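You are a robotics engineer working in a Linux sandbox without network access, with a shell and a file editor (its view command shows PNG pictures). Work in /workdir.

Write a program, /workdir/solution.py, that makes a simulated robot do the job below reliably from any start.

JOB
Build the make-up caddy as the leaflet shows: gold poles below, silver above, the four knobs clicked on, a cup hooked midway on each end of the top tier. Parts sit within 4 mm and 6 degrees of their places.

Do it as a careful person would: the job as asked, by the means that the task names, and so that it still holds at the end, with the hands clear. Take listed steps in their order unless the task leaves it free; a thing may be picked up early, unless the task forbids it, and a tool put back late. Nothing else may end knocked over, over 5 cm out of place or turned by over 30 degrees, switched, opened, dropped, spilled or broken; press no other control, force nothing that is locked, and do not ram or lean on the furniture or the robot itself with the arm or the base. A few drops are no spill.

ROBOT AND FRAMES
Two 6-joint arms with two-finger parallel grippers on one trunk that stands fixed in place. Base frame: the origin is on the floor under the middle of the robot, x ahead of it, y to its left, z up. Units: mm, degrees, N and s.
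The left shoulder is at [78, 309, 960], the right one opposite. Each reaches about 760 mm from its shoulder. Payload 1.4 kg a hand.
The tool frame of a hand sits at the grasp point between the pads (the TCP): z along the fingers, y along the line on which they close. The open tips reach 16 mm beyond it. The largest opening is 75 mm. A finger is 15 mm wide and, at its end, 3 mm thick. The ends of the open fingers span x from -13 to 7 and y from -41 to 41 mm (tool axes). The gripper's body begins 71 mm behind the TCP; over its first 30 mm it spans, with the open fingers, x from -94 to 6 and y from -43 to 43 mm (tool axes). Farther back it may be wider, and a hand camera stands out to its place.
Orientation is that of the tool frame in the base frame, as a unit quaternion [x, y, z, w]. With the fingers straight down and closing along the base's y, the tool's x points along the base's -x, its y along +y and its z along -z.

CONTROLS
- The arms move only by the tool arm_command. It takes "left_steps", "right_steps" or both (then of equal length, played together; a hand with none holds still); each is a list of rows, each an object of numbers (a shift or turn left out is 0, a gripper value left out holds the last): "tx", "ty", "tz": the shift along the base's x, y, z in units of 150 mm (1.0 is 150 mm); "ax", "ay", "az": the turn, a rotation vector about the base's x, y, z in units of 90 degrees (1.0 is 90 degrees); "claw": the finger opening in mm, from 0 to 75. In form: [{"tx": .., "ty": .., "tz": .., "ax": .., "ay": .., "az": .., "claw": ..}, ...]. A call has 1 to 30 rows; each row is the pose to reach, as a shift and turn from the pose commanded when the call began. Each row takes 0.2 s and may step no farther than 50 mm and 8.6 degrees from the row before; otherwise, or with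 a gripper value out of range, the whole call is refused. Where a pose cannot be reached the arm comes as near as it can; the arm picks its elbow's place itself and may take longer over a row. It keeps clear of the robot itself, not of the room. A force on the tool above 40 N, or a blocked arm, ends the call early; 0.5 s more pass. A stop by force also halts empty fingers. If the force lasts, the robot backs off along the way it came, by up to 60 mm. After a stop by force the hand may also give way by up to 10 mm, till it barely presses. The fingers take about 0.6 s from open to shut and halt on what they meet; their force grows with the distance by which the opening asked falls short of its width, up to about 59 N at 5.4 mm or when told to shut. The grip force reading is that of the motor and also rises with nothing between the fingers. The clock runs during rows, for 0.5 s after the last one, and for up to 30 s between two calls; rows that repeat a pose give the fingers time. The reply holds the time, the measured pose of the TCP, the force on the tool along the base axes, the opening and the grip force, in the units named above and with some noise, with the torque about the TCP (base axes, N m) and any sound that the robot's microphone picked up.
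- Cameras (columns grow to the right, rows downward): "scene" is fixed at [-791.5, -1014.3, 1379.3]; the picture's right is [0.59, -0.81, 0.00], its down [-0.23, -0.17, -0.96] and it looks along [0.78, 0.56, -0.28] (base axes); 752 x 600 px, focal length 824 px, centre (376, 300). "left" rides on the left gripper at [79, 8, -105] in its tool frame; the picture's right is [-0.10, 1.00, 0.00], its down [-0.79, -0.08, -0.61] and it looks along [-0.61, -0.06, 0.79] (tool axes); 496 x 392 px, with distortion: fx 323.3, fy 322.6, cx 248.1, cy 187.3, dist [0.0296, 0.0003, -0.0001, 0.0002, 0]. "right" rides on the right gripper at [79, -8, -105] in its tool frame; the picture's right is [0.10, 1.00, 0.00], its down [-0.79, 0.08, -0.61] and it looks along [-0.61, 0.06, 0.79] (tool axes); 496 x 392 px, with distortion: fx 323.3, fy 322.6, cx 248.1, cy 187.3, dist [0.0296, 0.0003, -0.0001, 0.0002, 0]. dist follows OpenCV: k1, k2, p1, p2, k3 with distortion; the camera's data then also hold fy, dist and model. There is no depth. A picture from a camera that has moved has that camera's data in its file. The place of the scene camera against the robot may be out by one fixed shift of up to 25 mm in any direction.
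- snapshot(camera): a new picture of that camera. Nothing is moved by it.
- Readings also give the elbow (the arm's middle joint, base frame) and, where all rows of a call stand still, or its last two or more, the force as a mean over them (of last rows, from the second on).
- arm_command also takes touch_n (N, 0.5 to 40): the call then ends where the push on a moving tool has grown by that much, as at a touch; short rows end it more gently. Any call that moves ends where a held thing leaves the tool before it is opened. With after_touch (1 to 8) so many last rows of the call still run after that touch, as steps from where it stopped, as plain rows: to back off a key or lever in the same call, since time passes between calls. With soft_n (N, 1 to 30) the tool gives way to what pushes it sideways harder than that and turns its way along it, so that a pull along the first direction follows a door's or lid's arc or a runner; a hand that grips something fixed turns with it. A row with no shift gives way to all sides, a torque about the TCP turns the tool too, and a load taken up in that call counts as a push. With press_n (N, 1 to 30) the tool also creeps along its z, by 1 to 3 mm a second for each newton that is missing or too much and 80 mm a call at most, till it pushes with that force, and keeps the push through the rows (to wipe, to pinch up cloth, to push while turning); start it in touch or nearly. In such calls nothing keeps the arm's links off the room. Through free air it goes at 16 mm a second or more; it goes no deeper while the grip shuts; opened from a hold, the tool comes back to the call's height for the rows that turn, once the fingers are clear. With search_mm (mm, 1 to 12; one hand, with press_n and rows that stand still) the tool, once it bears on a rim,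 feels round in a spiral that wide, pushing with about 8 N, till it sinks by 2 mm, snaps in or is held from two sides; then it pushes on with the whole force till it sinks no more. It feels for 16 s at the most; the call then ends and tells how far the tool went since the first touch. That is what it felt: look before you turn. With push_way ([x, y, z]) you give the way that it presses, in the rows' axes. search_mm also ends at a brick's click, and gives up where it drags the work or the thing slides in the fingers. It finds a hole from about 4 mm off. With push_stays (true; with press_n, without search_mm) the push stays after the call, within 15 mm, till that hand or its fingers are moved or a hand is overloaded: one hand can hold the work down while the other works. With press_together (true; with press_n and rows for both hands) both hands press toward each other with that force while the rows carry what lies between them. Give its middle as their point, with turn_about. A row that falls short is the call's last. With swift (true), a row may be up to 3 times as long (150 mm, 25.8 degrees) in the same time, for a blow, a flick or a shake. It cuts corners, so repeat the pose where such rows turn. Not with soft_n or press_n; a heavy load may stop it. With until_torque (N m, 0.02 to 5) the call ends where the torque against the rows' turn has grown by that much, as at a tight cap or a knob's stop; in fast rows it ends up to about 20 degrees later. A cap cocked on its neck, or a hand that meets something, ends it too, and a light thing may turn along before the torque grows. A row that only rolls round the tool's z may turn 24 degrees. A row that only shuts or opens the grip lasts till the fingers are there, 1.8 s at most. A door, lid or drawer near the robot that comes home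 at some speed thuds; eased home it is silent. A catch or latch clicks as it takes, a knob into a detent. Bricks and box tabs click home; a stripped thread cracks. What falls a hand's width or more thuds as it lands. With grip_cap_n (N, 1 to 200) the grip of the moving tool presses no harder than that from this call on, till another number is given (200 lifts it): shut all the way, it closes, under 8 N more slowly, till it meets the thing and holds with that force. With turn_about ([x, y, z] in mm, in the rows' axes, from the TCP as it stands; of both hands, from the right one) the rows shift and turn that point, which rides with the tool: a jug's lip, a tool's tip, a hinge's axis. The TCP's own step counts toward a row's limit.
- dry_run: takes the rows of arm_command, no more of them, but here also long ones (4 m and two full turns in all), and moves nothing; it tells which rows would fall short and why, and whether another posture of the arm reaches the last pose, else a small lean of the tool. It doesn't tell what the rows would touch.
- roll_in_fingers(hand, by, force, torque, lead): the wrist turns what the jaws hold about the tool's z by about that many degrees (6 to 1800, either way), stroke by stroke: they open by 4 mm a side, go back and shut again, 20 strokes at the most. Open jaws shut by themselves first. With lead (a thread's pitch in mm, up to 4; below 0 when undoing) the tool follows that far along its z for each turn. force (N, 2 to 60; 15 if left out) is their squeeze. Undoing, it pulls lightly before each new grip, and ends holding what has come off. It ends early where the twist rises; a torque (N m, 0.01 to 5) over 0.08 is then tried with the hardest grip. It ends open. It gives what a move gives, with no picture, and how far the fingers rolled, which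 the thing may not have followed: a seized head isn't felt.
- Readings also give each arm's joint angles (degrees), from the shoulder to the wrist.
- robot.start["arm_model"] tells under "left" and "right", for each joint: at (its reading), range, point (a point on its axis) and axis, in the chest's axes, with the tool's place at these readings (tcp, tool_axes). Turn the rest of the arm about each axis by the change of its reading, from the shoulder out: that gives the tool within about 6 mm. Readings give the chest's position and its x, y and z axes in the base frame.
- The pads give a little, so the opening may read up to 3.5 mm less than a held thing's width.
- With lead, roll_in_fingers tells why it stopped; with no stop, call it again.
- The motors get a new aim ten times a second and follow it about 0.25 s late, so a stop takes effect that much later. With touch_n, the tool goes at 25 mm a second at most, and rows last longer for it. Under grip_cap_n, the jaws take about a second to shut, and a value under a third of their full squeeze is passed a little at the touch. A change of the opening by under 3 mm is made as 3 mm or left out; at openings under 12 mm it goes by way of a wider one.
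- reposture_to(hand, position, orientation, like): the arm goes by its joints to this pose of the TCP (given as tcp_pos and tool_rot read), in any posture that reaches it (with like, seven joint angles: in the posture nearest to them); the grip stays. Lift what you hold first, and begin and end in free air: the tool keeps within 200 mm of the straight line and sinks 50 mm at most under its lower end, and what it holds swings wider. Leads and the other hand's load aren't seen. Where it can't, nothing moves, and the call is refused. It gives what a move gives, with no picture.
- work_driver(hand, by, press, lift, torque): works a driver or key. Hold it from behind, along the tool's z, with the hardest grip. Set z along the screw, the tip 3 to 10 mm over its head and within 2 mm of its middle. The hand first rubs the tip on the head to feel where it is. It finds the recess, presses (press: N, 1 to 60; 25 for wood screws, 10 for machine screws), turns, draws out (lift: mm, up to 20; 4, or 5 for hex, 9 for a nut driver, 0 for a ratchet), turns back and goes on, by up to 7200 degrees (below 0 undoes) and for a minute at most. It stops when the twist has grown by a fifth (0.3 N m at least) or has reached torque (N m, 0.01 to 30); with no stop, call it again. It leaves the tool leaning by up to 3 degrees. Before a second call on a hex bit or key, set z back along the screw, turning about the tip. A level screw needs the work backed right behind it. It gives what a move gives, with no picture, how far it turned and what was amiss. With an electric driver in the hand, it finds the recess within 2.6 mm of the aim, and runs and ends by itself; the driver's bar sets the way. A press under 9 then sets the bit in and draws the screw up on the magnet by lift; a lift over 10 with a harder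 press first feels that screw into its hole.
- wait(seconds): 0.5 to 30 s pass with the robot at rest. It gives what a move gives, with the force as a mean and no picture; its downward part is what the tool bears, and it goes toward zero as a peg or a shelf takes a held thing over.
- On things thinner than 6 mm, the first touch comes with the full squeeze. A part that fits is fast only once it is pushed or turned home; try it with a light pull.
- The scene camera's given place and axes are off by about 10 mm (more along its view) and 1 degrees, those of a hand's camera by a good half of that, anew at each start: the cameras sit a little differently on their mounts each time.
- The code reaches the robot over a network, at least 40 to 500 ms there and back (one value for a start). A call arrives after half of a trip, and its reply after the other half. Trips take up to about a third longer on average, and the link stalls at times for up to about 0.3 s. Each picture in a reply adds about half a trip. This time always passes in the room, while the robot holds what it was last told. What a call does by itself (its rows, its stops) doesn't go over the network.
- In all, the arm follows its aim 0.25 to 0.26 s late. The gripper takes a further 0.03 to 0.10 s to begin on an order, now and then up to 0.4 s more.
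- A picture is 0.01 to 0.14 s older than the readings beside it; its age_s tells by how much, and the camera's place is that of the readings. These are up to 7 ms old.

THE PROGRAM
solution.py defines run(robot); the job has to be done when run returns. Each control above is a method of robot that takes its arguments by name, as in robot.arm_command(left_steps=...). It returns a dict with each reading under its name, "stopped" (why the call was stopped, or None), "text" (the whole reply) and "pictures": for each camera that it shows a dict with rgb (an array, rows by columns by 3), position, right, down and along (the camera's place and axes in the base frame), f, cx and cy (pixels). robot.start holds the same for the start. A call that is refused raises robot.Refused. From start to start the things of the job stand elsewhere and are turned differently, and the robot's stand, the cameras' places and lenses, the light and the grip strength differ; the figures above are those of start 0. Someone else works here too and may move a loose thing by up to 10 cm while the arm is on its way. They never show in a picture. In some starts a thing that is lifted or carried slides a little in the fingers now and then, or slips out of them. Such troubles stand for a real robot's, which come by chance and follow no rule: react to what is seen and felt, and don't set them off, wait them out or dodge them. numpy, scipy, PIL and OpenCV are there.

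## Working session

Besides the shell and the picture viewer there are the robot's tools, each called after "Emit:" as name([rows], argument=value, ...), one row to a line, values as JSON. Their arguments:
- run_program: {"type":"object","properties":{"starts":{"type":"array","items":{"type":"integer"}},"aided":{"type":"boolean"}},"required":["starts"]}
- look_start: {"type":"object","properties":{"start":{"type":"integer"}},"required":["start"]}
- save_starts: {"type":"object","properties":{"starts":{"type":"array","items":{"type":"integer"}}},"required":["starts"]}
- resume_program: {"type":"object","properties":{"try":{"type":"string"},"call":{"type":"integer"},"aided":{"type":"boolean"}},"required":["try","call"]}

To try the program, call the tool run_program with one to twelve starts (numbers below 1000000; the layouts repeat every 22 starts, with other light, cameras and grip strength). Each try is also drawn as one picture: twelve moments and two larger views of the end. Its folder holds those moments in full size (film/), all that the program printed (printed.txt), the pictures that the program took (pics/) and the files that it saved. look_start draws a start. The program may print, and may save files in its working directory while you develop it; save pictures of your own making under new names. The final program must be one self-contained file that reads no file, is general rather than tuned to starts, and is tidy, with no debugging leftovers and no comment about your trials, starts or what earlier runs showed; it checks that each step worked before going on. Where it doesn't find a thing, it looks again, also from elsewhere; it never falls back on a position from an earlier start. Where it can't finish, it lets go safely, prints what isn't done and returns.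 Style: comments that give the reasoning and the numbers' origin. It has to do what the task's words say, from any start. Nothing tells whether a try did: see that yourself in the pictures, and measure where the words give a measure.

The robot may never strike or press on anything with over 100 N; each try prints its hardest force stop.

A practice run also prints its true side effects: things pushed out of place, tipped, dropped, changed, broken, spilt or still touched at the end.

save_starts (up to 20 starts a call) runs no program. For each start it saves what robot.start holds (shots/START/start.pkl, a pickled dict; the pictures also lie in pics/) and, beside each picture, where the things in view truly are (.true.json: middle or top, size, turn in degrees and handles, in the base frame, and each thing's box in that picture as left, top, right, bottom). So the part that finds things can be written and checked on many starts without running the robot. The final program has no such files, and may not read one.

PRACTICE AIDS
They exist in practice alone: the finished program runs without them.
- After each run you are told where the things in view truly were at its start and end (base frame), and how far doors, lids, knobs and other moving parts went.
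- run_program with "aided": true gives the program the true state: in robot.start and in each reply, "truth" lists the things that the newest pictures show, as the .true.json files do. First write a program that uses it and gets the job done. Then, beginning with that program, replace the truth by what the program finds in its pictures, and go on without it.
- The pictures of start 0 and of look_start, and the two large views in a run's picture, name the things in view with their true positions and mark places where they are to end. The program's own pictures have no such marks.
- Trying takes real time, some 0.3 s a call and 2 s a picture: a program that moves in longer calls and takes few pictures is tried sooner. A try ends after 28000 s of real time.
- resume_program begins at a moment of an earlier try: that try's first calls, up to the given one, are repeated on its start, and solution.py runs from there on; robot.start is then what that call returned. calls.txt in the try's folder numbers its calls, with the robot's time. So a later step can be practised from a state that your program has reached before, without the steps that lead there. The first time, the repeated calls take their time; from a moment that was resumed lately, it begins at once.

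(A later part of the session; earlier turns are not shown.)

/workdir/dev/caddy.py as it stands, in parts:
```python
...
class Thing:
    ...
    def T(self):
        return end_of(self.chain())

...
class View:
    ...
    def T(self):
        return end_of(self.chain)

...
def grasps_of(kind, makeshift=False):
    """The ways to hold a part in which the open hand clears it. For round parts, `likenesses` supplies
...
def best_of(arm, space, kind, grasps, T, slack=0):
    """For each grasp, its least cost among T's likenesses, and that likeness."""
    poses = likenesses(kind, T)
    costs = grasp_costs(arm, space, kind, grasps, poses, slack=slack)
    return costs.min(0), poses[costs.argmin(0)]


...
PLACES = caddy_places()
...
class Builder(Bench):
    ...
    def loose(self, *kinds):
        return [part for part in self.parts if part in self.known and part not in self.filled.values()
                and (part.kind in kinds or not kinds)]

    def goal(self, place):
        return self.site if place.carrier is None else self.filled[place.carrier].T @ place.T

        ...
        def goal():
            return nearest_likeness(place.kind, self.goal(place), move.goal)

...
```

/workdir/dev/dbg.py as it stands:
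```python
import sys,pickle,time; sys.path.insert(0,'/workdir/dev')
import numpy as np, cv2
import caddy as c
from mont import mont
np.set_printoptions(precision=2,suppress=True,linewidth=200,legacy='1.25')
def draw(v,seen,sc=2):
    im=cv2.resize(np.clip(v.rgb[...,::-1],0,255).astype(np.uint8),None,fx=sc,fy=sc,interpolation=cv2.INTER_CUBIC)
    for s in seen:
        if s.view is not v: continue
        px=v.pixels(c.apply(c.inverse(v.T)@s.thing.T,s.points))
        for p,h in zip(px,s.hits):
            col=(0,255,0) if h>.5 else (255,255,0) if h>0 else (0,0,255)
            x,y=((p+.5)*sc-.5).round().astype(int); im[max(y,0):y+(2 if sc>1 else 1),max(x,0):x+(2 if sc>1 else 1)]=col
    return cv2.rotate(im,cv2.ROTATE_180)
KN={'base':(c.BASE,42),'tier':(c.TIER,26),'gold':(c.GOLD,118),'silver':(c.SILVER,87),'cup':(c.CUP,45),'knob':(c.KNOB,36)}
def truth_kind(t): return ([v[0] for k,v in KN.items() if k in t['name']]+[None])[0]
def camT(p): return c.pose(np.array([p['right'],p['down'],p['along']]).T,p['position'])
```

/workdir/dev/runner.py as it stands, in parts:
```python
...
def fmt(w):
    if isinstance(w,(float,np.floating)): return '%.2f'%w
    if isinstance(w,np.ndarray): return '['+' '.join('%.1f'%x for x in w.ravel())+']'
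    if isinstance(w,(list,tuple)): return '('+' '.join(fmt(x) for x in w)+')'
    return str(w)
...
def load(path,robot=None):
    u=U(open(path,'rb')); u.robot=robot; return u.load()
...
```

Emit:
run_program(starts=[20,21,101,202,303,404,909,606,707,808], aided=false)

```text
start 20: the program ran to its end; ended at 1772 s after 1193 calls; force stops 0; side effects: none; picture: runs/020_start20/film.png
truly, at the start (base frame, mm): pink caddy base middle [524.0, -77.0, 775.0], turned -66.0 degrees; white caddy tier middle [606.0, 182.0, 767.0], turned -4.0 degrees; white caddy tier middle [545.0, -326.0, 767.0], turned 67.0 degrees; long gold pole middle [335.0, 255.0, 813.0], turned -90.0 degrees; short silver pole middle [335.0, -435.0, 797.0], turned -90.0 degrees; long gold pole middle [335.0, 203.0, 813.0], turned -90.0 degrees; short silver pole middle [335.0, -383.0, 797.0], turned -90.0 degrees; long gold pole middle [335.0, 151.0, 813.0], turned -90.0 degrees; short silver pole middle [335.0, -331.0, 797.0], turned -90.0 degrees; long gold pole middle [335.0, 99.0, 813.0], turned -90.0 degrees; short silver pole middle [335.0, -279.0, 797.0], turned -90.0 degrees; pink hanging cup middle [415.0, 132.0, 776.0], turned 125.0 degrees; pink hanging cup middle [388.0, -323.0, 776.0], turned 36.0 degrees; pink ball knob middle [278.0, 238.0, 758.0], turned -180.0 degrees; pink ball knob middle [416.0, 206.0, 764.0], turned -48.0 degrees; pink ball knob middle [375.0, -191.0, 764.0], turned -115.0 degrees
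truly, at the end (base frame, mm): pink caddy base middle [437.0, -34.0, 775.0], turned -90.0 degrees; white caddy tier middle [437.0, -34.0, 955.0], turned -91.0 degrees; white caddy tier middle [437.0, -34.0, 877.0], turned 90.0 degrees; long gold pole middle [485.0, 54.0, 833.0], turned -32.0 degrees; short silver pole middle [485.0, -122.0, 919.0], turned -91.0 degrees; long gold pole middle [389.0, 55.0, 833.0], turned -91.0 degrees; short silver pole middle [389.0, -122.0, 919.0], turned -120.0 degrees; long gold pole middle [388.0, -122.0, 833.0], turned -77.0 degrees; short silver pole middle [389.0, 55.0, 919.0], turned -32.0 degrees; long gold pole middle [484.0, -122.0, 833.0], turned -165.0 degrees; pink hanging cup middle [437.0, 79.0, 948.0], turned 179.0 degrees; pink hanging cup middle [438.0, -147.0, 948.0], turned -1.0 degrees; pink ball knob middle [390.0, 55.0, 973.0], turned 36.0 degrees; pink ball knob middle [485.0, 53.0, 973.0], turned 150.0 degrees; pink ball knob middle [389.0, -122.0, 973.0], turned -112.0 degrees; pink ball knob middle [485.0, -122.0, 973.0], turned 175.0 degrees
base: the grip missed the knob
base: the knob is not where it was
knob 2: the knob has shifted in the fingers
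knob 2: the knob has shifted in the fingers
knob 3: the knob does not go home
knob 3: the knob has shifted in the fingers
The caddy is built.

start 21: the program ran to its end; ended at 1540 s after 953 calls; force stops 0; side effects: none; picture: runs/020_start21/film.png
truly, at the start (base frame, mm): pink caddy base middle [540.0, -14.0, 775.0], turned -103.0 degrees; white caddy tier middle [625.0, 278.0, 766.0], turned 95.0 degrees; white caddy tier middle [555.0, -296.0, 767.0], turned 105.0 degrees; long gold pole middle [336.0, 335.0, 813.0], turned -90.0 degrees; short silver pole middle [335.0, -355.0, 797.0], turned -90.0 degrees; long gold pole middle [336.0, 283.0, 813.0], turned -90.0 degrees; short silver pole middle [335.0, -303.0, 797.0], turned -90.0 degrees; long gold pole middle [336.0, 231.0, 813.0], turned -90.0 degrees; short silver pole middle [335.0, -251.0, 797.0], turned -90.0 degrees; long gold pole middle [336.0, 179.0, 813.0], turned -90.0 degrees; short silver pole middle [335.0, -199.0, 797.0], turned -90.0 degrees; pink hanging cup middle [384.0, 268.0, 776.0], turned -90.0 degrees; pink hanging cup middle [430.0, -229.0, 776.0], turned 74.0 degrees; pink ball knob middle [433.0, 318.0, 764.0], turned -63.0 degrees; pink ball knob middle [400.0, 148.0, 764.0], turned 50.0 degrees; pink ball knob middle [278.0, -154.0, 758.0], turned -163.0 degrees
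truly, at the end (base frame, mm): pink caddy base middle [442.0, -4.0, 775.0], turned -90.0 degrees; white caddy tier middle [443.0, -4.0, 955.0], turned 90.0 degrees; white caddy tier middle [443.0, -5.0, 877.0], turned 90.0 degrees; long gold pole middle [490.0, 83.0, 833.0], turned -76.0 degrees; long gold pole middle [394.0, 83.0, 833.0], turned -121.0 degrees; short silver pole middle [394.0, -92.0, 919.0], turned -134.0 degrees; long gold pole middle [394.0, -92.0, 833.0], turned -74.0 degrees; short silver pole middle [394.0, 83.0, 919.0], turned -47.0 degrees; pink hanging cup middle [444.0, 109.0, 948.0], turned -180.0 degrees; pink hanging cup middle [445.0, -117.0, 948.0], turned 0.0 degrees; pink ball knob middle [490.0, 83.0, 973.0], turned 176.0 degrees; pink ball knob middle [394.0, 83.0, 973.0], turned 162.0 degrees; pink ball knob middle [394.0, -92.0, 973.0], turned 168.0 degrees; pink ball knob middle [490.0, -92.0, 973.0], turned 178.0 degrees
base: the base slipped out of the right hand
The caddy is built.

start 101: the program ran to its end; ended at 1793 s after 1218 calls; force stops 0; side effects: none; picture: runs/020_start101/film.png
truly, at the start (base frame, mm): pink caddy base middle [656.0, -104.0, 775.0], turned 15.0 degrees; white caddy tier middle [649.0, 242.0, 767.0], turned 88.0 degrees; white caddy tier middle [658.0, -432.0, 767.0], turned 73.0 degrees; long gold pole middle [452.0, 246.0, 813.0], turned -91.0 degrees; short silver pole middle [439.0, -444.0, 797.0], turned -91.0 degrees; long gold pole middle [451.0, 194.0, 813.0], turned -91.0 degrees; short silver pole middle [440.0, -392.0, 797.0], turned -91.0 degrees; long gold pole middle [450.0, 142.0, 813.0], turned -91.0 degrees; short silver pole middle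 [441.0, -340.0, 797.0], turned -91.0 degrees; long gold pole middle [449.0, 90.0, 813.0], turned -91.0 degrees; short silver pole middle [442.0, -288.0, 797.0], turned -91.0 degrees; pink hanging cup middle [526.0, 79.0, 776.0], turned -22.0 degrees; pink hanging cup middle [532.0, -353.0, 776.0], turned -171.0 degrees; pink ball knob middle [532.0, 231.0, 764.0], turned -56.0 degrees; pink ball knob middle [662.0, 7.0, 764.0], turned -165.0 degrees; pink ball knob middle [484.0, -236.0, 764.0], turned -59.0 degrees
truly, at the end (base frame, mm): pink caddy base middle [464.0, -46.0, 775.0], turned 89.0 degrees; white caddy tier middle [465.0, -46.0, 877.0], turned 89.0 degrees; white caddy tier middle [463.0, -46.0, 955.0], turned 89.0 degrees; short silver pole middle [511.0, -135.0, 919.0], turned -121.0 degrees; long gold pole middle [417.0, 43.0, 833.0], turned -93.0 degrees; long gold pole middle [415.0, -133.0, 833.0], turned -76.0 degrees; short silver pole middle [417.0, 43.0, 919.0], turned -105.0 degrees; long gold pole middle [511.0, -135.0, 833.0], turned -133.0 degrees; short silver pole middle [415.0, -133.0, 919.0], turned -121.0 degrees; pink hanging cup middle [463.0, 67.0, 948.0], turned 179.0 degrees; pink hanging cup middle [462.0, -159.0, 948.0], turned -1.0 degrees; pink ball knob middle [513.0, 42.0, 973.0], turned 87.0 degrees; pink ball knob middle [511.0, -135.0, 973.0], turned -98.0 degrees; pink ball knob middle [415.0, -133.0, 973.0], turned -65.0 degrees; pink ball knob middle [417.0, 43.0, 973.0], turned -159.0 degrees
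knob 3: the knob has shifted in the fingers
cup 1: no grasp brings the cup to its place
The caddy is built.

start 202: the program ran to its end; ended at 3179 s after 2176 calls; force stops 1, the hardest at 50 N; side effects: none; picture: runs/020_start202/film.png
truly, at the start (base frame, mm): pink caddy base middle [590.0, -57.0, 775.0], turned -88.0 degrees; white caddy tier middle [577.0, 236.0, 767.0], turned -2.0 degrees; white caddy tier middle [641.0, -321.0, 767.0], turned -88.0 degrees; long gold pole middle [417.0, 281.0, 813.0], turned -88.0 degrees; short silver pole middle [444.0, -409.0, 797.0], turned -88.0 degrees; long gold pole middle [419.0, 229.0, 813.0], turned -88.0 degrees; short silver pole middle [442.0, -357.0, 797.0], turned -88.0 degrees; long gold pole middle [421.0, 177.0, 813.0], turned -88.0 degrees; short silver pole middle [440.0, -305.0, 797.0], turned -88.0 degrees; long gold pole middle [423.0, 125.0, 813.0], turned -88.0 degrees; short silver pole middle [438.0, -253.0, 797.0], turned -88.0 degrees; pink hanging cup middle [699.0, 53.0, 776.0], turned -55.0 degrees; pink hanging cup middle [399.0, -360.0, 776.0], turned -179.0 degrees; pink ball knob middle [442.0, 325.0, 759.0], turned 87.0 degrees; pink ball knob middle [479.0, 79.0, 764.0], turned 123.0 degrees; pink ball knob middle [478.0, -200.0, 764.0], turned 6.0 degrees
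truly, at the end (base frame, mm): pink caddy base middle [443.0, -8.0, 775.0], turned -87.0 degrees; white caddy tier middle [443.0, -8.0, 955.0], turned -87.0 degrees; white caddy tier middle [443.0, -8.0, 877.0], turned -87.0 degrees; long gold pole middle [390.0, 77.0, 833.0], turned -100.0 degrees; short silver pole middle [400.0, -98.0, 919.0], turned -73.0 degrees; long gold pole middle [400.0, -98.0, 833.0], turned -51.0 degrees; short silver pole middle [390.0, 77.0, 919.0], turned -42.0 degrees; pink hanging cup middle [438.0, 106.0, 948.0], turned -177.0 degrees; pink hanging cup middle [451.0, -121.0, 948.0], turned 3.0 degrees; pink ball knob middle [390.0, 77.0, 973.0], turned 61.0 degrees; pink ball knob middle [495.0, -93.0, 973.0], turned -159.0 degrees; pink ball knob middle [486.0, 84.0, 974.0], turned 33.0 degrees; pink ball knob middle [400.0, -98.0, 973.0], turned -103.0 degrees
lower tier: the tier slipped out of the left hand
knob 2: the knob is not where it was
knob 2: the knob is not where it was
knob 2: the knob is not where it was
knob 2: the knob is not where it was
knob 2: the knob is not where it was
knob 2: the hand does not get down to the knob
knob 3: the hand does not get down to the knob
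knob 3: the hand does not get down to the knob
knob 3: the hand does not get down to the knob
knob 3: the hand does not get down to the knob
knob 3: the left arm was stopped: stopped in row 8 (left hand): the force on the tool passed its limit at 50 N (the readings are from after the stop); the commanded pose is now the measured one
knob 4: the knob does not go home
knob 4: the knob does not go home
knob 4: the knob does not go home
knob 4: the knob does not go home
The caddy is built.

start 303: the program ran to its end; ended at 3118 s after 2110 calls; force stops 0; side effects: none; picture: runs/020_start303/film.png
truly, at the start (base frame, mm): pink caddy base middle [620.0, -15.0, 775.0], turned -54.0 degrees; white caddy tier middle [752.0, 228.0, 767.0], turned 47.0 degrees; white caddy tier middle [666.0, -274.0, 767.0], turned 79.0 degrees; long gold pole middle [490.0, 300.0, 813.0], turned -92.0 degrees; short silver pole middle [467.0, -390.0, 797.0], turned -92.0 degrees; long gold pole middle [488.0, 248.0, 813.0], turned -92.0 degrees; short silver pole middle [468.0, -338.0, 797.0], turned -92.0 degrees; long gold pole middle [487.0, 196.0, 813.0], turned -92.0 degrees; short silver pole middle [470.0, -286.0, 797.0], turned -92.0 degrees; long gold pole middle [485.0, 144.0, 813.0], turned -92.0 degrees; short silver pole middle [472.0, -234.0, 797.0], turned -92.0 degrees; pink hanging cup middle [550.0, 251.0, 776.0], turned 84.0 degrees; pink hanging cup middle [545.0, -356.0, 776.0], turned 176.0 degrees; pink ball knob middle [589.0, 129.0, 764.0], turned 165.0 degrees; pink ball knob middle [419.0, 168.0, 755.0], turned -106.0 degrees; pink ball knob middle [549.0, -253.0, 764.0], turned -50.0 degrees
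truly, at the end (base frame, mm): pink caddy base middle [496.0, -8.0, 775.0], turned -92.0 degrees; white caddy tier middle [496.0, -7.0, 955.0], turned 88.0 degrees; white caddy tier middle [496.0, -8.0, 877.0], turned 88.0 degrees; long gold pole middle [546.0, 78.0, 833.0], turned -62.0 degrees; short silver pole middle [541.0, -98.0, 919.0], turned -106.0 degrees; long gold pole middle [451.0, 81.0, 833.0], turned -79.0 degrees; short silver pole middle [451.0, 82.0, 919.0], turned -106.0 degrees; long gold pole middle [445.0, -95.0, 833.0], turned -45.0 degrees; short silver pole middle [445.0, -94.0, 919.0], turned -121.0 degrees; long gold pole middle [541.0, -98.0, 833.0], turned -122.0 degrees; short silver pole middle [547.0, 78.0, 919.0], turned -108.0 degrees; pink hanging cup middle [573.0, 174.0, 776.0], turned 53.0 degrees; pink hanging cup middle [494.0, -120.0, 948.0], turned -2.0 degrees; pink ball knob middle [541.0, -98.0, 973.0], turned -130.0 degrees; pink ball knob middle [445.0, -94.0, 973.0], turned 85.0 degrees; pink ball knob middle [547.0, 78.0, 973.0], turned -151.0 degrees
upper tier: the tier has shifted in the fingers
knob 4: the knob has shifted in the fingers
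knob 4: the knob has shifted in the fingers
knob 4: the knob has shifted in the fingers
knob 4: the knob does not sit right
knob 4: the knob has shifted in the fingers
cup 1: no grasp brings the cup to its place
cup 1: no grasp brings the cup to its place
cup 1: no grasp brings the cup to its place
cup 1: no grasp brings the cup to its place
cup 1: no grasp brings the cup to its place
cup 1: no grasp brings the cup to its place
cup 1: no grasp brings the cup to its place
cup 1: no grasp brings the cup to its place
Not done: cup 1

start 404: the program ran to its end; ended at 1139 s after 949 calls; force stops 0; side effects: none; picture: runs/020_start404/film.png
truly, at the start (base frame, mm): pink caddy base middle [621.0, -58.0, 775.0], turned -9.0 degrees; white caddy tier middle [759.0, 192.0, 767.0], turned 152.0 degrees; white caddy tier middle [699.0, -309.0, 767.0], turned -72.0 degrees; long gold pole middle [475.0, 316.0, 813.0], turned -89.0 degrees; short silver pole middle [484.0, -374.0, 797.0], turned -89.0 degrees; long gold pole middle [476.0, 264.0, 813.0], turned -89.0 degrees; short silver pole middle [483.0, -322.0, 797.0], turned -89.0 degrees; long gold pole middle [476.0, 212.0, 813.0], turned -89.0 degrees; short silver pole middle [482.0, -270.0, 797.0], turned -89.0 degrees; long gold pole middle [477.0, 160.0, 813.0], turned -89.0 degrees; short silver pole middle [482.0, -218.0, 797.0], turned -89.0 degrees; pink hanging cup middle [554.0, 305.0, 776.0], turned 107.0 degrees; pink hanging cup middle [558.0, -260.0, 776.0], turned -59.0 degrees; pink ball knob middle [589.0, 179.0, 764.0], turned -29.0 degrees; pink ball knob middle [435.0, 223.0, 764.0], turned -68.0 degrees; pink ball knob middle [508.0, -166.0, 764.0], turned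 164.0 degrees
truly, at the end (base frame, mm): pink caddy base middle [496.0, 2.0, 775.0], turned -89.0 degrees; white caddy tier middle [497.0, 2.0, 955.0], turned 91.0 degrees; white caddy tier middle [497.0, 1.0, 877.0], turned -89.0 degrees; long gold pole middle [543.0, 90.0, 833.0], turned -77.0 degrees; short silver pole middle [546.0, -86.0, 919.0], turned -103.0 degrees; long gold pole middle [447.0, 89.0, 833.0], turned -77.0 degrees; short silver pole middle [448.0, 89.0, 919.0], turned -104.0 degrees; long gold pole middle [449.0, -87.0, 833.0], turned -58.0 degrees; short silver pole middle [449.0, -87.0, 919.0], turned -119.0 degrees; long gold pole middle [546.0, -86.0, 833.0], turned -120.0 degrees; short silver pole middle [543.0, 90.0, 919.0], turned -119.0 degrees; pink hanging cup middle [495.0, 115.0, 948.0], turned -179.0 degrees; pink hanging cup middle [497.0, -112.0, 948.0], turned 1.0 degrees; pink ball knob middle [448.0, 89.0, 973.0], turned 86.0 degrees; pink ball knob middle [543.0, 90.0, 973.0], turned -171.0 degrees; pink ball knob middle [449.0, -87.0, 973.0], turned -154.0 degrees
The caddy is built.

start 909: the program ran to its end; ended at 1486 s after 972 calls; force stops 0; side effects: none; picture: runs/020_start909/film.png
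truly, at the start (base frame, mm): pink caddy base middle [505.0, -156.0, 775.0], turned 27.0 degrees; white caddy tier middle [567.0, 123.0, 766.0], turned 16.0 degrees; white caddy tier middle [509.0, -499.0, 767.0], turned -79.0 degrees; long gold pole middle [282.0, 203.0, 813.0], turned -89.0 degrees; short silver pole middle [295.0, -487.0, 797.0], turned -89.0 degrees; long gold pole middle [283.0, 151.0, 813.0], turned -89.0 degrees; short silver pole middle [294.0, -435.0, 797.0], turned -89.0 degrees; long gold pole middle [284.0, 99.0, 813.0], turned -89.0 degrees; short silver pole middle [293.0, -383.0, 797.0], turned -89.0 degrees; long gold pole middle [285.0, 47.0, 813.0], turned -89.0 degrees; short silver pole middle [292.0, -331.0, 797.0], turned -89.0 degrees; pink hanging cup middle [339.0, 131.0, 776.0], turned 36.0 degrees; pink hanging cup middle [342.0, -440.0, 776.0], turned 155.0 degrees; pink ball knob middle [350.0, 272.0, 755.0], turned -12.0 degrees; pink ball knob middle [389.0, 192.0, 764.0], turned 132.0 degrees; pink ball knob middle [236.0, -263.0, 758.0], turned -126.0 degrees
truly, at the end (base frame, mm): pink caddy base middle [442.0, -80.0, 775.0], turned 91.0 degrees; white caddy tier middle [442.0, -79.0, 955.0], turned 91.0 degrees; white caddy tier middle [442.0, -79.0, 877.0], turned -89.0 degrees; long gold pole middle [395.0, -168.0, 833.0], turned -88.0 degrees; short silver pole middle [491.0, -167.0, 919.0], turned -89.0 degrees; long gold pole middle [393.0, 8.0, 833.0], turned -178.0 degrees; short silver pole middle [395.0, -168.0, 919.0], turned -75.0 degrees; short silver pole middle [393.0, 8.0, 919.0], turned -103.0 degrees; long gold pole middle [491.0, -167.0, 833.0], turned -133.0 degrees; pink hanging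 cup middle [444.0, -192.0, 948.0], turned 1.0 degrees; pink hanging cup middle [440.0, 34.0, 948.0], turned -179.0 degrees; pink ball knob middle [395.0, -168.0, 973.0], turned 95.0 degrees; pink ball knob middle [393.0, 8.0, 973.0], turned 92.0 degrees; pink ball knob middle [488.0, 9.0, 973.0], turned 89.0 degrees; pink ball knob middle [491.0, -167.0, 973.0], turned -174.0 degrees; green work board middle [403.0, -140.0, 758.0], turned -89.0 degrees
The caddy is built.

start 606: the program ran to its end; ended at 1973 s after 1237 calls; force stops 0; side effects: none; picture: runs/020_start606/film.png
truly, at the start (base frame, mm): pink caddy base middle [554.0, -17.0, 775.0], turned 131.0 degrees; white caddy tier middle [505.0, 316.0, 767.0], turned -98.0 degrees; white caddy tier middle [562.0, -280.0, 767.0], turned -76.0 degrees; long gold pole middle [380.0, 353.0, 813.0], turned -89.0 degrees; short silver pole middle [392.0, -337.0, 797.0], turned -89.0 degrees; long gold pole middle [381.0, 301.0, 813.0], turned -89.0 degrees; short silver pole middle [391.0, -285.0, 797.0], turned -89.0 degrees; long gold pole middle [382.0, 249.0, 813.0], turned -89.0 degrees; short silver pole middle [390.0, -233.0, 797.0], turned -89.0 degrees; long gold pole middle [383.0, 197.0, 813.0], turned -89.0 degrees; short silver pole middle [389.0, -181.0, 797.0], turned -89.0 degrees; pink hanging cup middle [674.0, 136.0, 773.0], turned 88.0 degrees; pink hanging cup middle [444.0, -236.0, 776.0], turned -89.0 degrees; pink ball knob middle [375.0, 143.0, 764.0], turned 150.0 degrees; pink ball knob middle [602.0, 140.0, 764.0], turned 123.0 degrees; pink ball knob middle [417.0, -133.0, 764.0], turned 151.0 degrees
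truly, at the end (base frame, mm): pink caddy base middle [454.0, -9.0, 775.0], turned 92.0 degrees; white caddy tier middle [455.0, -9.0, 955.0], turned -88.0 degrees; white caddy tier middle [455.0, -9.0, 877.0], turned -88.0 degrees; long gold pole middle [500.0, 80.0, 833.0], turned -74.0 degrees; short silver pole middle [505.0, -95.0, 919.0], turned -117.0 degrees; long gold pole middle [404.0, 78.0, 833.0], turned -89.0 degrees; short silver pole middle [409.0, -98.0, 919.0], turned -133.0 degrees; long gold pole middle [409.0, -98.0, 833.0], turned -147.0 degrees; short silver pole middle [404.0, 78.0, 919.0], turned -118.0 degrees; long gold pole middle [505.0, -95.0, 833.0], turned -133.0 degrees; pink hanging cup middle [451.0, 105.0, 948.0], turned -178.0 degrees; pink hanging cup middle [457.0, -122.0, 948.0], turned 2.0 degrees; pink ball knob middle [404.0, 78.0, 973.0], turned 133.0 degrees; pink ball knob middle [409.0, -98.0, 973.0], turned 164.0 degrees; pink ball knob middle [505.0, -95.0, 973.0], turned -167.0 degrees; pink ball knob middle [500.0, 81.0, 973.0], turned -103.0 degrees
upper tier: the tier slipped out of the left hand
knob 4: the left arm was held back from the robot itself
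cup 1: no grasp brings the cup to its place
cup 1: no grasp brings the cup to its place
cup 1: no grasp brings the cup to its place
The caddy is built.

start 707: the program ran to its end; ended at 4439 s after 2780 calls; force stops 0; side effects: caddy long0 on the floor; caddy short1 on the floor; caddy long2 on the floor; picture: runs/020_start707/film.png
truly, at the start (base frame, mm): pink caddy base middle [505.0, 47.0, 775.0], turned 104.0 degrees; white caddy tier middle [662.0, 255.0, 766.0], turned -167.0 degrees; white caddy tier middle [620.0, -190.0, 767.0], turned -81.0 degrees; long gold pole middle [373.0, 395.0, 813.0], turned -87.0 degrees; short silver pole middle [407.0, -294.0, 797.0], turned -87.0 degrees; long gold pole middle [375.0, 343.0, 813.0], turned -87.0 degrees; short silver pole middle [405.0, -242.0, 797.0], turned -87.0 degrees; long gold pole middle [378.0, 292.0, 813.0], turned -87.0 degrees; short silver pole middle [402.0, -190.0, 797.0], turned -87.0 degrees; long gold pole middle [380.0, 240.0, 813.0], turned -87.0 degrees; short silver pole middle [399.0, -138.0, 797.0], turned -87.0 degrees; pink hanging cup middle [632.0, 132.0, 776.0], turned 61.0 degrees; pink hanging cup middle [458.0, -168.0, 776.0], turned 116.0 degrees; pink ball knob middle [409.0, 448.0, 754.0], turned 108.0 degrees; pink ball knob middle [452.0, 307.0, 764.0], turned -32.0 degrees; pink ball knob middle [382.0, -20.0, 764.0], turned -148.0 degrees
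truly, at the end (base frame, mm): white caddy tier middle [662.0, 255.0, 766.0], turned -167.0 degrees; white caddy tier middle [581.0, 25.0, 767.0], turned 75.0 degrees; short silver pole middle [624.0, 69.0, 765.0], turned 173.0 degrees; long gold pole middle [600.0, -150.0, 761.0], turned -9.0 degrees; short silver pole middle [480.0, -22.0, 7.0], turned -3.0 degrees; long gold pole middle [420.0, -244.0, 7.0], turned 109.0 degrees; short silver pole middle [639.0, 46.0, 765.0], turned 165.0 degrees; short silver pole middle [533.0, -496.0, 752.0], turned -131.0 degrees; pink hanging cup middle [414.0, 190.0, 773.0], turned 23.0 degrees; pink hanging cup middle [458.0, -168.0, 776.0], turned 116.0 degrees; pink ball knob middle [409.0, 448.0, 754.0], turned 108.0 degrees; pink ball knob middle [452.0, 307.0, 764.0], turned -32.0 degrees; pink ball knob middle [509.0, 348.0, 763.0], turned -156.0 degrees; pink ball knob middle [331.0, -144.0, 755.0], turned 110.0 degrees
silver pole 3: the silver pole slipped out of the left hand
silver pole 4: no grasp brings the silver pole to its place
silver pole 4: no grasp brings the silver pole to its place
silver pole 4: the grip missed the silver pole
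silver pole 4: the silver pole does not sit right
silver pole 4: the grip missed the silver pole
silver pole 4: no grasp brings the silver pole to its place
silver pole 2: no grasp brings the silver pole to its place
silver pole 1: the silver pole does not go home
silver pole 1: the hand does not get down to the silver pole
silver pole 1: the silver pole has moved
silver pole 1: the grip missed the silver pole
silver pole 1: the hand does not get down to the silver pole
silver pole 1: the grip missed the silver pole
silver pole 1: the hand does not get down to the silver pole
silver pole 1: the hand does not get down to the silver pole
silver pole 2: no grasp brings the silver pole to its place
silver pole 2: no grasp brings the silver pole to its place
silver pole 2: no grasp brings the silver pole to its place
lower tier: the base is not where it was
base: no base is to be found
base: no base is to be found
base: no base is to be found
base: no base is to be found
Not done: base, gold pole 1, gold pole 2, gold pole 3, gold pole 4, lower tier, silver pole 1, silver pole 2, silver pole 3, silver pole 4, upper tier, knob 1, knob 2, knob 3, knob 4, cup 1, cup 2

start 808: the program ran to its end; ended at 1579 s after 1170 calls; force stops 0; side effects: none; picture: runs/020_start808/film.png
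truly, at the start (base frame, mm): pink caddy base middle [462.0, -132.0, 775.0], turned 77.0 degrees; white caddy tier middle [569.0, 142.0, 767.0], turned -83.0 degrees; white caddy tier middle [552.0, -405.0, 767.0], turned -81.0 degrees; long gold pole middle [352.0, 243.0, 813.0], turned -92.0 degrees; short silver pole middle [326.0, -446.0, 797.0], turned -92.0 degrees; long gold pole middle [350.0, 191.0, 813.0], turned -92.0 degrees; short silver pole middle [328.0, -394.0, 797.0], turned -92.0 degrees; long gold pole middle [348.0, 139.0, 813.0], turned -92.0 degrees; short silver pole middle [330.0, -342.0, 797.0], turned -92.0 degrees; long gold pole middle [346.0, 87.0, 813.0], turned -92.0 degrees; short silver pole middle [332.0, -290.0, 797.0], turned -92.0 degrees; pink hanging cup middle [426.0, 196.0, 776.0], turned -72.0 degrees; pink hanging cup middle [422.0, -363.0, 776.0], turned -169.0 degrees; pink ball knob middle [714.0, 8.0, 755.0], turned -120.0 degrees; pink ball knob middle [263.0, 132.0, 755.0], turned 47.0 degrees; pink ball knob middle [425.0, -300.0, 764.0], turned 91.0 degrees
truly, at the end (base frame, mm): pink caddy base middle [433.0, -44.0, 775.0], turned 88.0 degrees; white caddy tier middle [433.0, -44.0, 955.0], turned -92.0 degrees; white caddy tier middle [433.0, -44.0, 877.0], turned -92.0 degrees; long gold pole middle [484.0, 42.0, 833.0], turned -34.0 degrees; short silver pole middle [477.0, -134.0, 919.0], turned -107.0 degrees; long gold pole middle [389.0, 45.0, 833.0], turned -18.0 degrees; short silver pole middle [389.0, 45.0, 919.0], turned -91.0 degrees; long gold pole middle [382.0, -130.0, 833.0], turned -60.0 degrees; short silver pole middle [382.0, -130.0, 919.0], turned -91.0 degrees; long gold pole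 middle [478.0, -134.0, 833.0], turned -104.0 degrees; short silver pole middle [484.0, 42.0, 919.0], turned -63.0 degrees; pink hanging cup middle [439.0, 69.0, 948.0], turned 178.0 degrees; pink hanging cup middle [427.0, -157.0, 948.0], turned -2.0 degrees; pink ball knob middle [484.0, 42.0, 973.0], turned -151.0 degrees; pink ball knob middle [389.0, 45.0, 973.0], turned -63.0 degrees; pink ball knob middle [382.0, -130.0, 973.0], turned 175.0 degrees
cup 1: the cup does not go home
The caddy is built.
```

```bash
cd /workdir; ls runs/020_start707 runs/020_start707/film; ls runs/020_start707/pics | wc -l; ls runs/020_start707/pics | head -5; sed -n 1,8p runs/020_start707/calls.txt | cut -c1-250; cat runs/020_start707/printed.txt | head -5
```

```text
runs/020_start707:
calls.txt
film
film.png
pics
printed.txt
solution.py

runs/020_start707/film:
00_0s.png
01_98s.png
02_198s.png
03_381s.png
04_760s.png
05_1051s.png
06_1626s.png
07_2221s.png
08_2877s.png
09_3369s.png
10_3952s.png
11_4439s.png
1592
000_left.json
000_left.png
000_right.json
000_right.png
000_scene.json
1 0.1 s dry_run
2 2.3 s arm_command
3 3.9 s arm_command
4 3.9 s snapshot
5 5.5 s arm_command
6 5.6 s snapshot
7 6.3 s dry_run
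8 8.5 s arm_command
silver pole 3: the silver pole slipped out of the left hand
silver pole 4: no grasp brings the silver pole to its place
silver pole 4: no grasp brings the silver pole to its place
silver pole 4: the grip missed the silver pole
silver pole 4: the silver pole does not sit right
```

View /workdir/runs/020_start707/film.png

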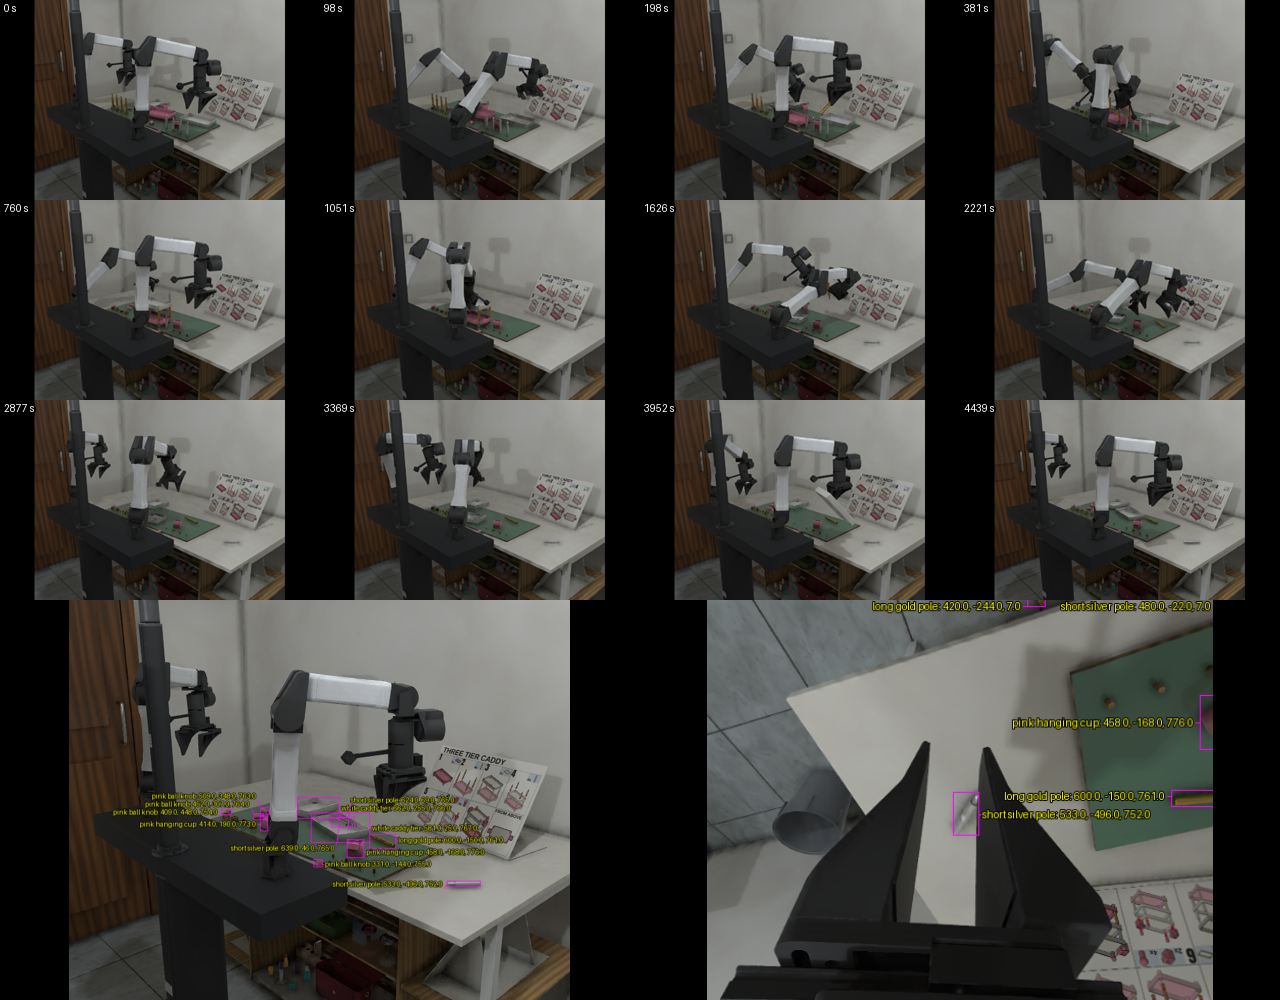

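View /workdir/runs/020_start303/film.png

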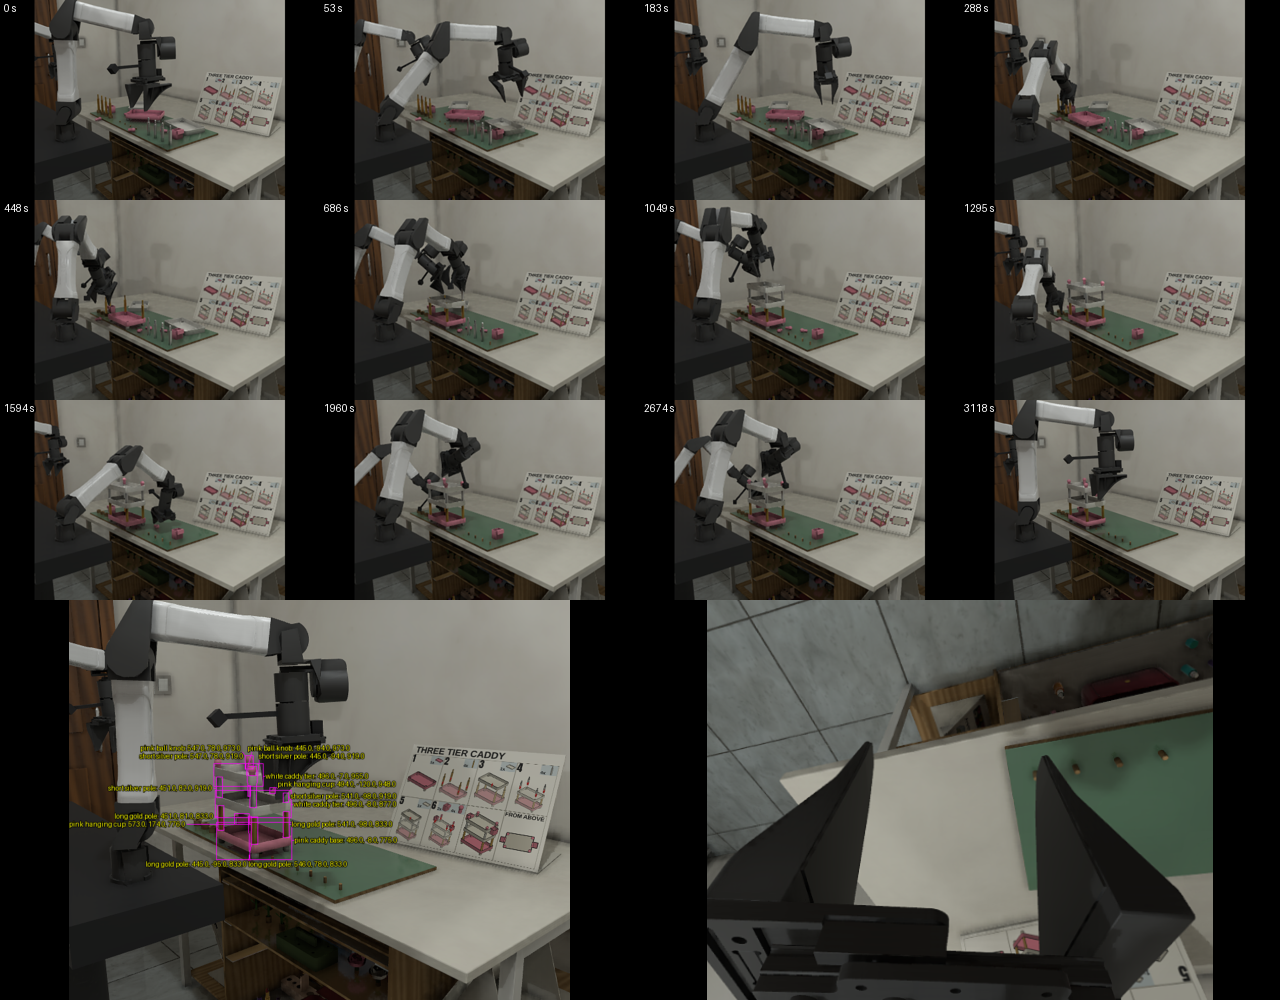

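```bash
cd /workdir/dev; grep -h -E "direct|detour|TROUBLE|== cup" ../runs/019_start47/log.txt | tail -16 | cut -c1-100; grep -h -E "direct|detour|TROUBLE|== cup" ../runs/019_start35/log.txt | tail -10 | cut -c1-100;  cat > t69.py <<'EOF'
from runner import *
import glob
c.note=lambda *w:print(*map(fmt,w))
for st in (47,35):
    d='/workdir/runs/019_start%d'%st
    b=load(sorted(glob.glob(d+'/ck/knob4_*.pkl'),key=lambda p:int(p.split('_')[-1][:-4]))[-1])
    place=c.PLACES['cup 1']; goal=b.goal(place); print('goal',fmt(goal[:3,3]),fmt(goal[:3,0]))
    for thing in b.loose(c.CUP):
        print('cup',fmt(thing.middle),fmt(thing.T[:3,0]),fmt(thing.T[:3,2]))
    thing=b.loose(c.CUP)[0]
    space=b.space(without=thing); G=c.grasps_of(c.CUP)
    for arm in b.arms:
        puts=c.best_of(arm,space,c.CUP,G,goal)[0]
        print(arm.name,np.isfinite(puts).sum(),len(G))
        for k in np.argsort(puts)[:14]:
            if np.isfinite(puts[k]):
                tool=goal@G[k].T; print('   %.2f'%puts[k],'w',G[k].width,'cost',G[k].cost,'z',fmt(tool[:3,2]),'x',fmt(tool[:3,0]),fmt(G[k].T[:3,3]))
EOF
python3 t69.py; cat fake.py | head -70
```

```text
948 1097 TROUBLE knob 4 the hand does not get down to the knob
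973 1127  direct (1.63) left
984 1150 TROUBLE knob 4 the hand does not get down to the knob
1034 1241  direct (1.70) left
1088 1302 == cup 1
1088 1302  direct (inf inf) left
1088 1302  detour 39.39 left [444.5 173.6 754.2]
1117 1337  direct (inf) left
1117 1337  detour 41.86 left [493.7 227.9 754.2]
1126 1347 TROUBLE cup 1 the hand does not get down to the cup
1151 1382 == cup 1
1151 1382  direct (inf inf) left
1151 1382  detour 40.13 left [488.7 186.5 754.2]
1186 1441  direct (0.97) left
1231 1489 == cup 2
1231 1489  direct (1.32) right
936 1066  direct (inf inf) left
936 1066  detour 40.83 left [550.3 169.6 753.9]
968 1106  direct (inf) left
968 1106  detour 39.87 left [547.5 117.1 753.8]
998 1139  direct (3.20) left
1044 1189 == cup 2
1044 1189  direct (3.51) right
1048 1199 TROUBLE cup 2 the cup is not where it was
1069 1220 == cup 2
1069 1220  direct (3.72) right
goal [424.2 121.6 926.3] [0.0 -1.0 -0.0]
cup [461.4 -165.8 777.5] [-0.9 -0.4 -0.0] [-0.0 -0.0 1.0]
cup [634.3 134.9 777.6] [-0.9 0.5 0.0] [-0.0 -0.0 1.0]
left 14 54
   0.12 w 2.0 cost 0.2 z [0.5 0.0 -0.9] x [-0.9 -0.0 -0.5] [-15.6 0.0 42.4]
   0.12 w 2.0 cost 0.2 z [0.6 0.0 -0.8] x [-0.8 -0.0 -0.6] [-15.6 0.0 41.8]
   0.77 w 44.4 cost 0.3 z [0.0 -0.9 -0.5] x [-0.0 0.5 -0.9] [-6.5 0.0 28.0]
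   0.81 w 44.4 cost 0.3 z [0.0 -0.5 -0.9] x [0.0 -0.9 0.5] [-5.0 0.0 29.5]
   0.82 w 44.4 cost 0.3 z [0.0 -0.6 -0.8] x [0.0 -0.8 0.6] [-5.6 0.0 29.1]
   0.83 w 44.4 cost 0.3 z [0.0 -0.9 -0.5] x [0.0 -0.5 0.9] [-6.5 0.0 28.0]
   0.84 w 44.4 cost 0.3 z [0.0 -0.8 -0.6] x [0.0 -0.6 0.8] [-6.1 0.0 28.6]
   0.87 w 44.4 cost 0.3 z [0.0 -0.8 -0.6] x [-0.0 0.6 -0.8] [-6.1 0.0 28.6]
   0.90 w 44.4 cost 0.3 z [0.0 -0.3 -0.9] x [0.0 -0.9 0.3] [-4.4 0.0 29.8]
   1.06 w 44.4 cost 0.3 z [0.0 -0.6 -0.8] x [-0.0 0.8 -0.6] [-5.6 0.0 29.1]
   1.20 w 44.4 cost 0.3 z [0.0 -0.2 -1.0] x [0.0 -1.0 0.2] [-3.7 0.0 29.9]
   1.72 w 44.4 cost 0.3 z [0.0 -0.5 -0.9] x [-0.0 0.9 -0.5] [-5.0 0.0 29.5]
   2.06 w 44.4 cost 0.3 z [0.0 -0.9 -0.3] x [-0.0 0.3 -0.9] [-6.8 0.0 27.4]
   2.08 w 44.4 cost 0.3 z [0.0 -0.9 -0.3] x [0.0 -0.3 0.9] [-6.8 0.0 27.4]
right 0 54
goal [473.4 73.0 925.9] [-0.0 -1.0 -0.0]
cup [543.7 -353.7 777.4] [0.2 -1.0 0.0] [-0.0 0.0 1.0]
cup [544.8 121.1 776.3] [1.0 0.2 0.0] [-0.0 -0.0 1.0]
left 12 54
   0.05 w 2.0 cost 0.2 z [0.6 -0.0 -0.8] x [-0.8 0.0 -0.6] [-15.6 0.0 41.8]
   0.12 w 2.0 cost 0.2 z [0.5 -0.0 -0.9] x [-0.9 0.0 -0.5] [-15.6 0.0 42.4]
   0.76 w 44.4 cost 0.3 z [-0.0 -0.9 -0.5] x [0.0 0.5 -0.9] [-6.5 0.0 28.0]
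   0.88 w 44.4 cost 0.3 z [-0.0 -0.5 -0.9] x [-0.0 -0.9 0.5] [-5.0 0.0 29.5]
   0.92 w 44.4 cost 0.3 z [-0.0 -0.6 -0.8] x [-0.0 -0.8 0.6] [-5.6 0.0 29.1]
   0.93 w 44.4 cost 0.3 z [-0.0 -0.8 -0.6] x [0.0 0.6 -0.8] [-6.1 0.0 28.6]
   0.97 w 44.4 cost 0.3 z [-0.0 -0.8 -0.6] x [-0.0 -0.6 0.8] [-6.1 0.0 28.6]
   1.05 w 44.4 cost 0.3 z [-0.0 -0.9 -0.5] x [-0.0 -0.5 0.9] [-6.5 0.0 28.0]
   1.41 w 44.4 cost 0.3 z [-0.0 -0.6 -0.8] x [0.0 0.8 -0.6] [-5.6 0.0 29.1]
   1.90 w 44.4 cost 0.3 z [-0.0 -0.3 -0.9] x [-0.0 -0.9 0.3] [-4.4 0.0 29.8]
   2.02 w 44.4 cost 0.3 z [-0.0 -0.9 -0.3] x [0.0 0.3 -0.9] [-6.8 0.0 27.4]
   2.69 w 44.4 cost 0.3 z [-0.0 -0.9 -0.3] x [-0.0 -0.3 0.9] [-6.8 0.0 27.4]
right 0 54
"""kinematic stand-in for planning tests: no pictures, things stay as believed"""
from runner import *
from caddy import *
import caddy
class Fake:
    Refused=ValueError
    def __init__(s):
        s.T={h:shift(270,440*d,985)@DOWN for h,d in SIDES.items()}; s.w={h:75 for h in SIDES}; s.t=0; s.n=0; s.start=s.reply(); s.gw=0
    def reply(s):
        r=dict(stopped=None,text='',time_s=s.t)
        for h,T in s.T.items(): r.update({h+'_tcp_pos':T[:3,3],h+'_tool_rot':Rotation.from_matrix(T[:3,:3]).as_quat(),h+'_gripper_width':s.w[h],h+'_ft_force':[0,0,0]})
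        return r
    def dry_run(s,**k): return dict(text='')
    def arm_command(s,left_steps=None,right_steps=None,**k):
        for h,rows in (('left',left_steps),('right',right_steps)):
            if rows:
                assert len(rows)<=30
                T0=P0=s.T[h]
                for r in rows:
                    T=stepped(T0,np.array([r[a] for a in('tx','ty','tz','ax','ay','az')])*[150,150,150,90,90,90]); d=step_between(P0,T); P0=T
                    assert norm(d[:3])<=50 and norm(d[3:])<=8.6,d
                    s.w[h]=r.get('claw',s.w[h]) or s.gw
                s.T[h]=T; s.t+=.9+.2*len(rows); s.n+=1
        return s.reply()
LAY=pickle.load(open('/workdir/tmp/layouts.pkl','rb'))
def truth_pose(t):
    k=truth_kind(t); x,y,z=t['centre']
    floor=754 if z-{BASE:21,TIER:13,CUP:22,KNOB:10}.get(k,0)>749 else 745
    if k is KNOB: return k,shift(x,y,floor)@turn(Z,t['yaw']-90)@resting_poses(k)[0]
    if k is CUP: return k,shift(x,y,floor)@turn(Z,t['yaw']+90)@resting_poses(k)[-1 if t['tilt']>60 else 0]
    return k,shift(x,y,754)@turn(Z,t['yaw'])
def builder(n,mod=None):
    F=Fake(); b=Builder(F); L=LAY[int(n)%100]; b.floor=745; rng=np.random.default_rng(int(n))
    g=np.array([t['centre'][:2] for t in L if 'gold' in t['name']]); s=np.array([t['centre'][:2] for t in L if 'silver' in t['name']])
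    m=[t for t in L if 'board' in t['name']]
    if m: yaw=(m[0]['yaw']+180)%180-90; b.mat.guess.T=shift(*m[0]['centre'][:2],754)@turn(Z,yaw)@shift(-5)
    else: d=g.mean(0)-s.mean(0); b.mat.guess.T=shift(*(g.mean(0)+s.mean(0))/2,754)@turn(Z,np.degrees(np.arctan2(-d[0],d[1])))@shift(115)
    for t in L:
        if truth_kind(t) in(BASE,TIER,CUP,KNOB) and (int(n)<100 or truth_kind(t) in (BASE,TIER)):
            k,T=truth_pose(t); p=next(p for p in b.missing() if p.kind is k); p.put(b.mat,T,0,0); b.known.append(p)
    for p in b.missing():
        for _ in range(3000):
            T=b.mat.T@shift(rng.uniform(-165,165),rng.uniform(-370,370))@turn(Z,rng.uniform(0,360))@resting_poses(p.kind)[0]; pts=apply(T,p.kind.skin[::10])
            if b.space().distance(pts,0.).min()>14 and all(cv2.pointPolygonTest(cv2.convexHull(apply(o.T,o.kind.shape.points)[:,:2].astype(np.float32)),tuple(T[:2,3]),False)<0 for o in b.known[1:]): break
        p.put(b.mat,T,0,0); b.known.append(p)
    for a in b.arms: a.mount.T=inverse(SHORTER)@a.mount.T; a.lens=View(dict(rgb=np.zeros((392,496,3),np.float32),f=323.3,fy=322.6,cx=248.1,cy=187.3,dist=[.03]),np.float32(1),[a.mount],[x for l,x in arm_blocks(a.side,75) if l==6])
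    b.look=b.view=b.look_at_joint=lambda *a,**k:None; b.settle=lambda v,t:{x:1 for x in t}; b.survey=b.inspect=lambda:None
    def search(a): b.suspect=None
    b.search=search
    def push(arm,place,tool,height): b.servo(arm,tool(0),0); b.heard='snap'; return True
    b.push_home=push
    def pick(m,p=b.pick): F.gw=m.grasp.width; p(m)
    b.pick=pick
    return b,F
if __name__=='__main__':
  v='-v' in sys.argv
  for n in [a for a in sys.argv[1:] if a!='-v']:
    b,F=builder(n); print('#',n,b.mat.T[:2,3].round(),end=' '); t0=time.process_time(); rec=[]
    def note(*w):
        rec.append(w)
        if v and w[0].strip() in('site','prepare','direct','detour','==','watch'): print(*map(fmt,w),end='\n' if w[0] in('site','  watch') else ' ')
    caddy.note=note
    b.build(); b.finish()
    print('site',b.site[:2,3].round(),'filled',len(b.filled),'fail',dict(b.failures),'detours',sum(w[0]==' detour' for w in rec),'worst direct',fmt(sorted([min(w[1]) for w in rec if w[0]==' direct' and min(w[1])<99])[-3:]),'watch',fmt(sorted(w[1] for w in rec if w[0]=='  watch')[:3]),'time %.0f cpu %.0f'%(F.t,time.process_time()-t0),flush=True)
```

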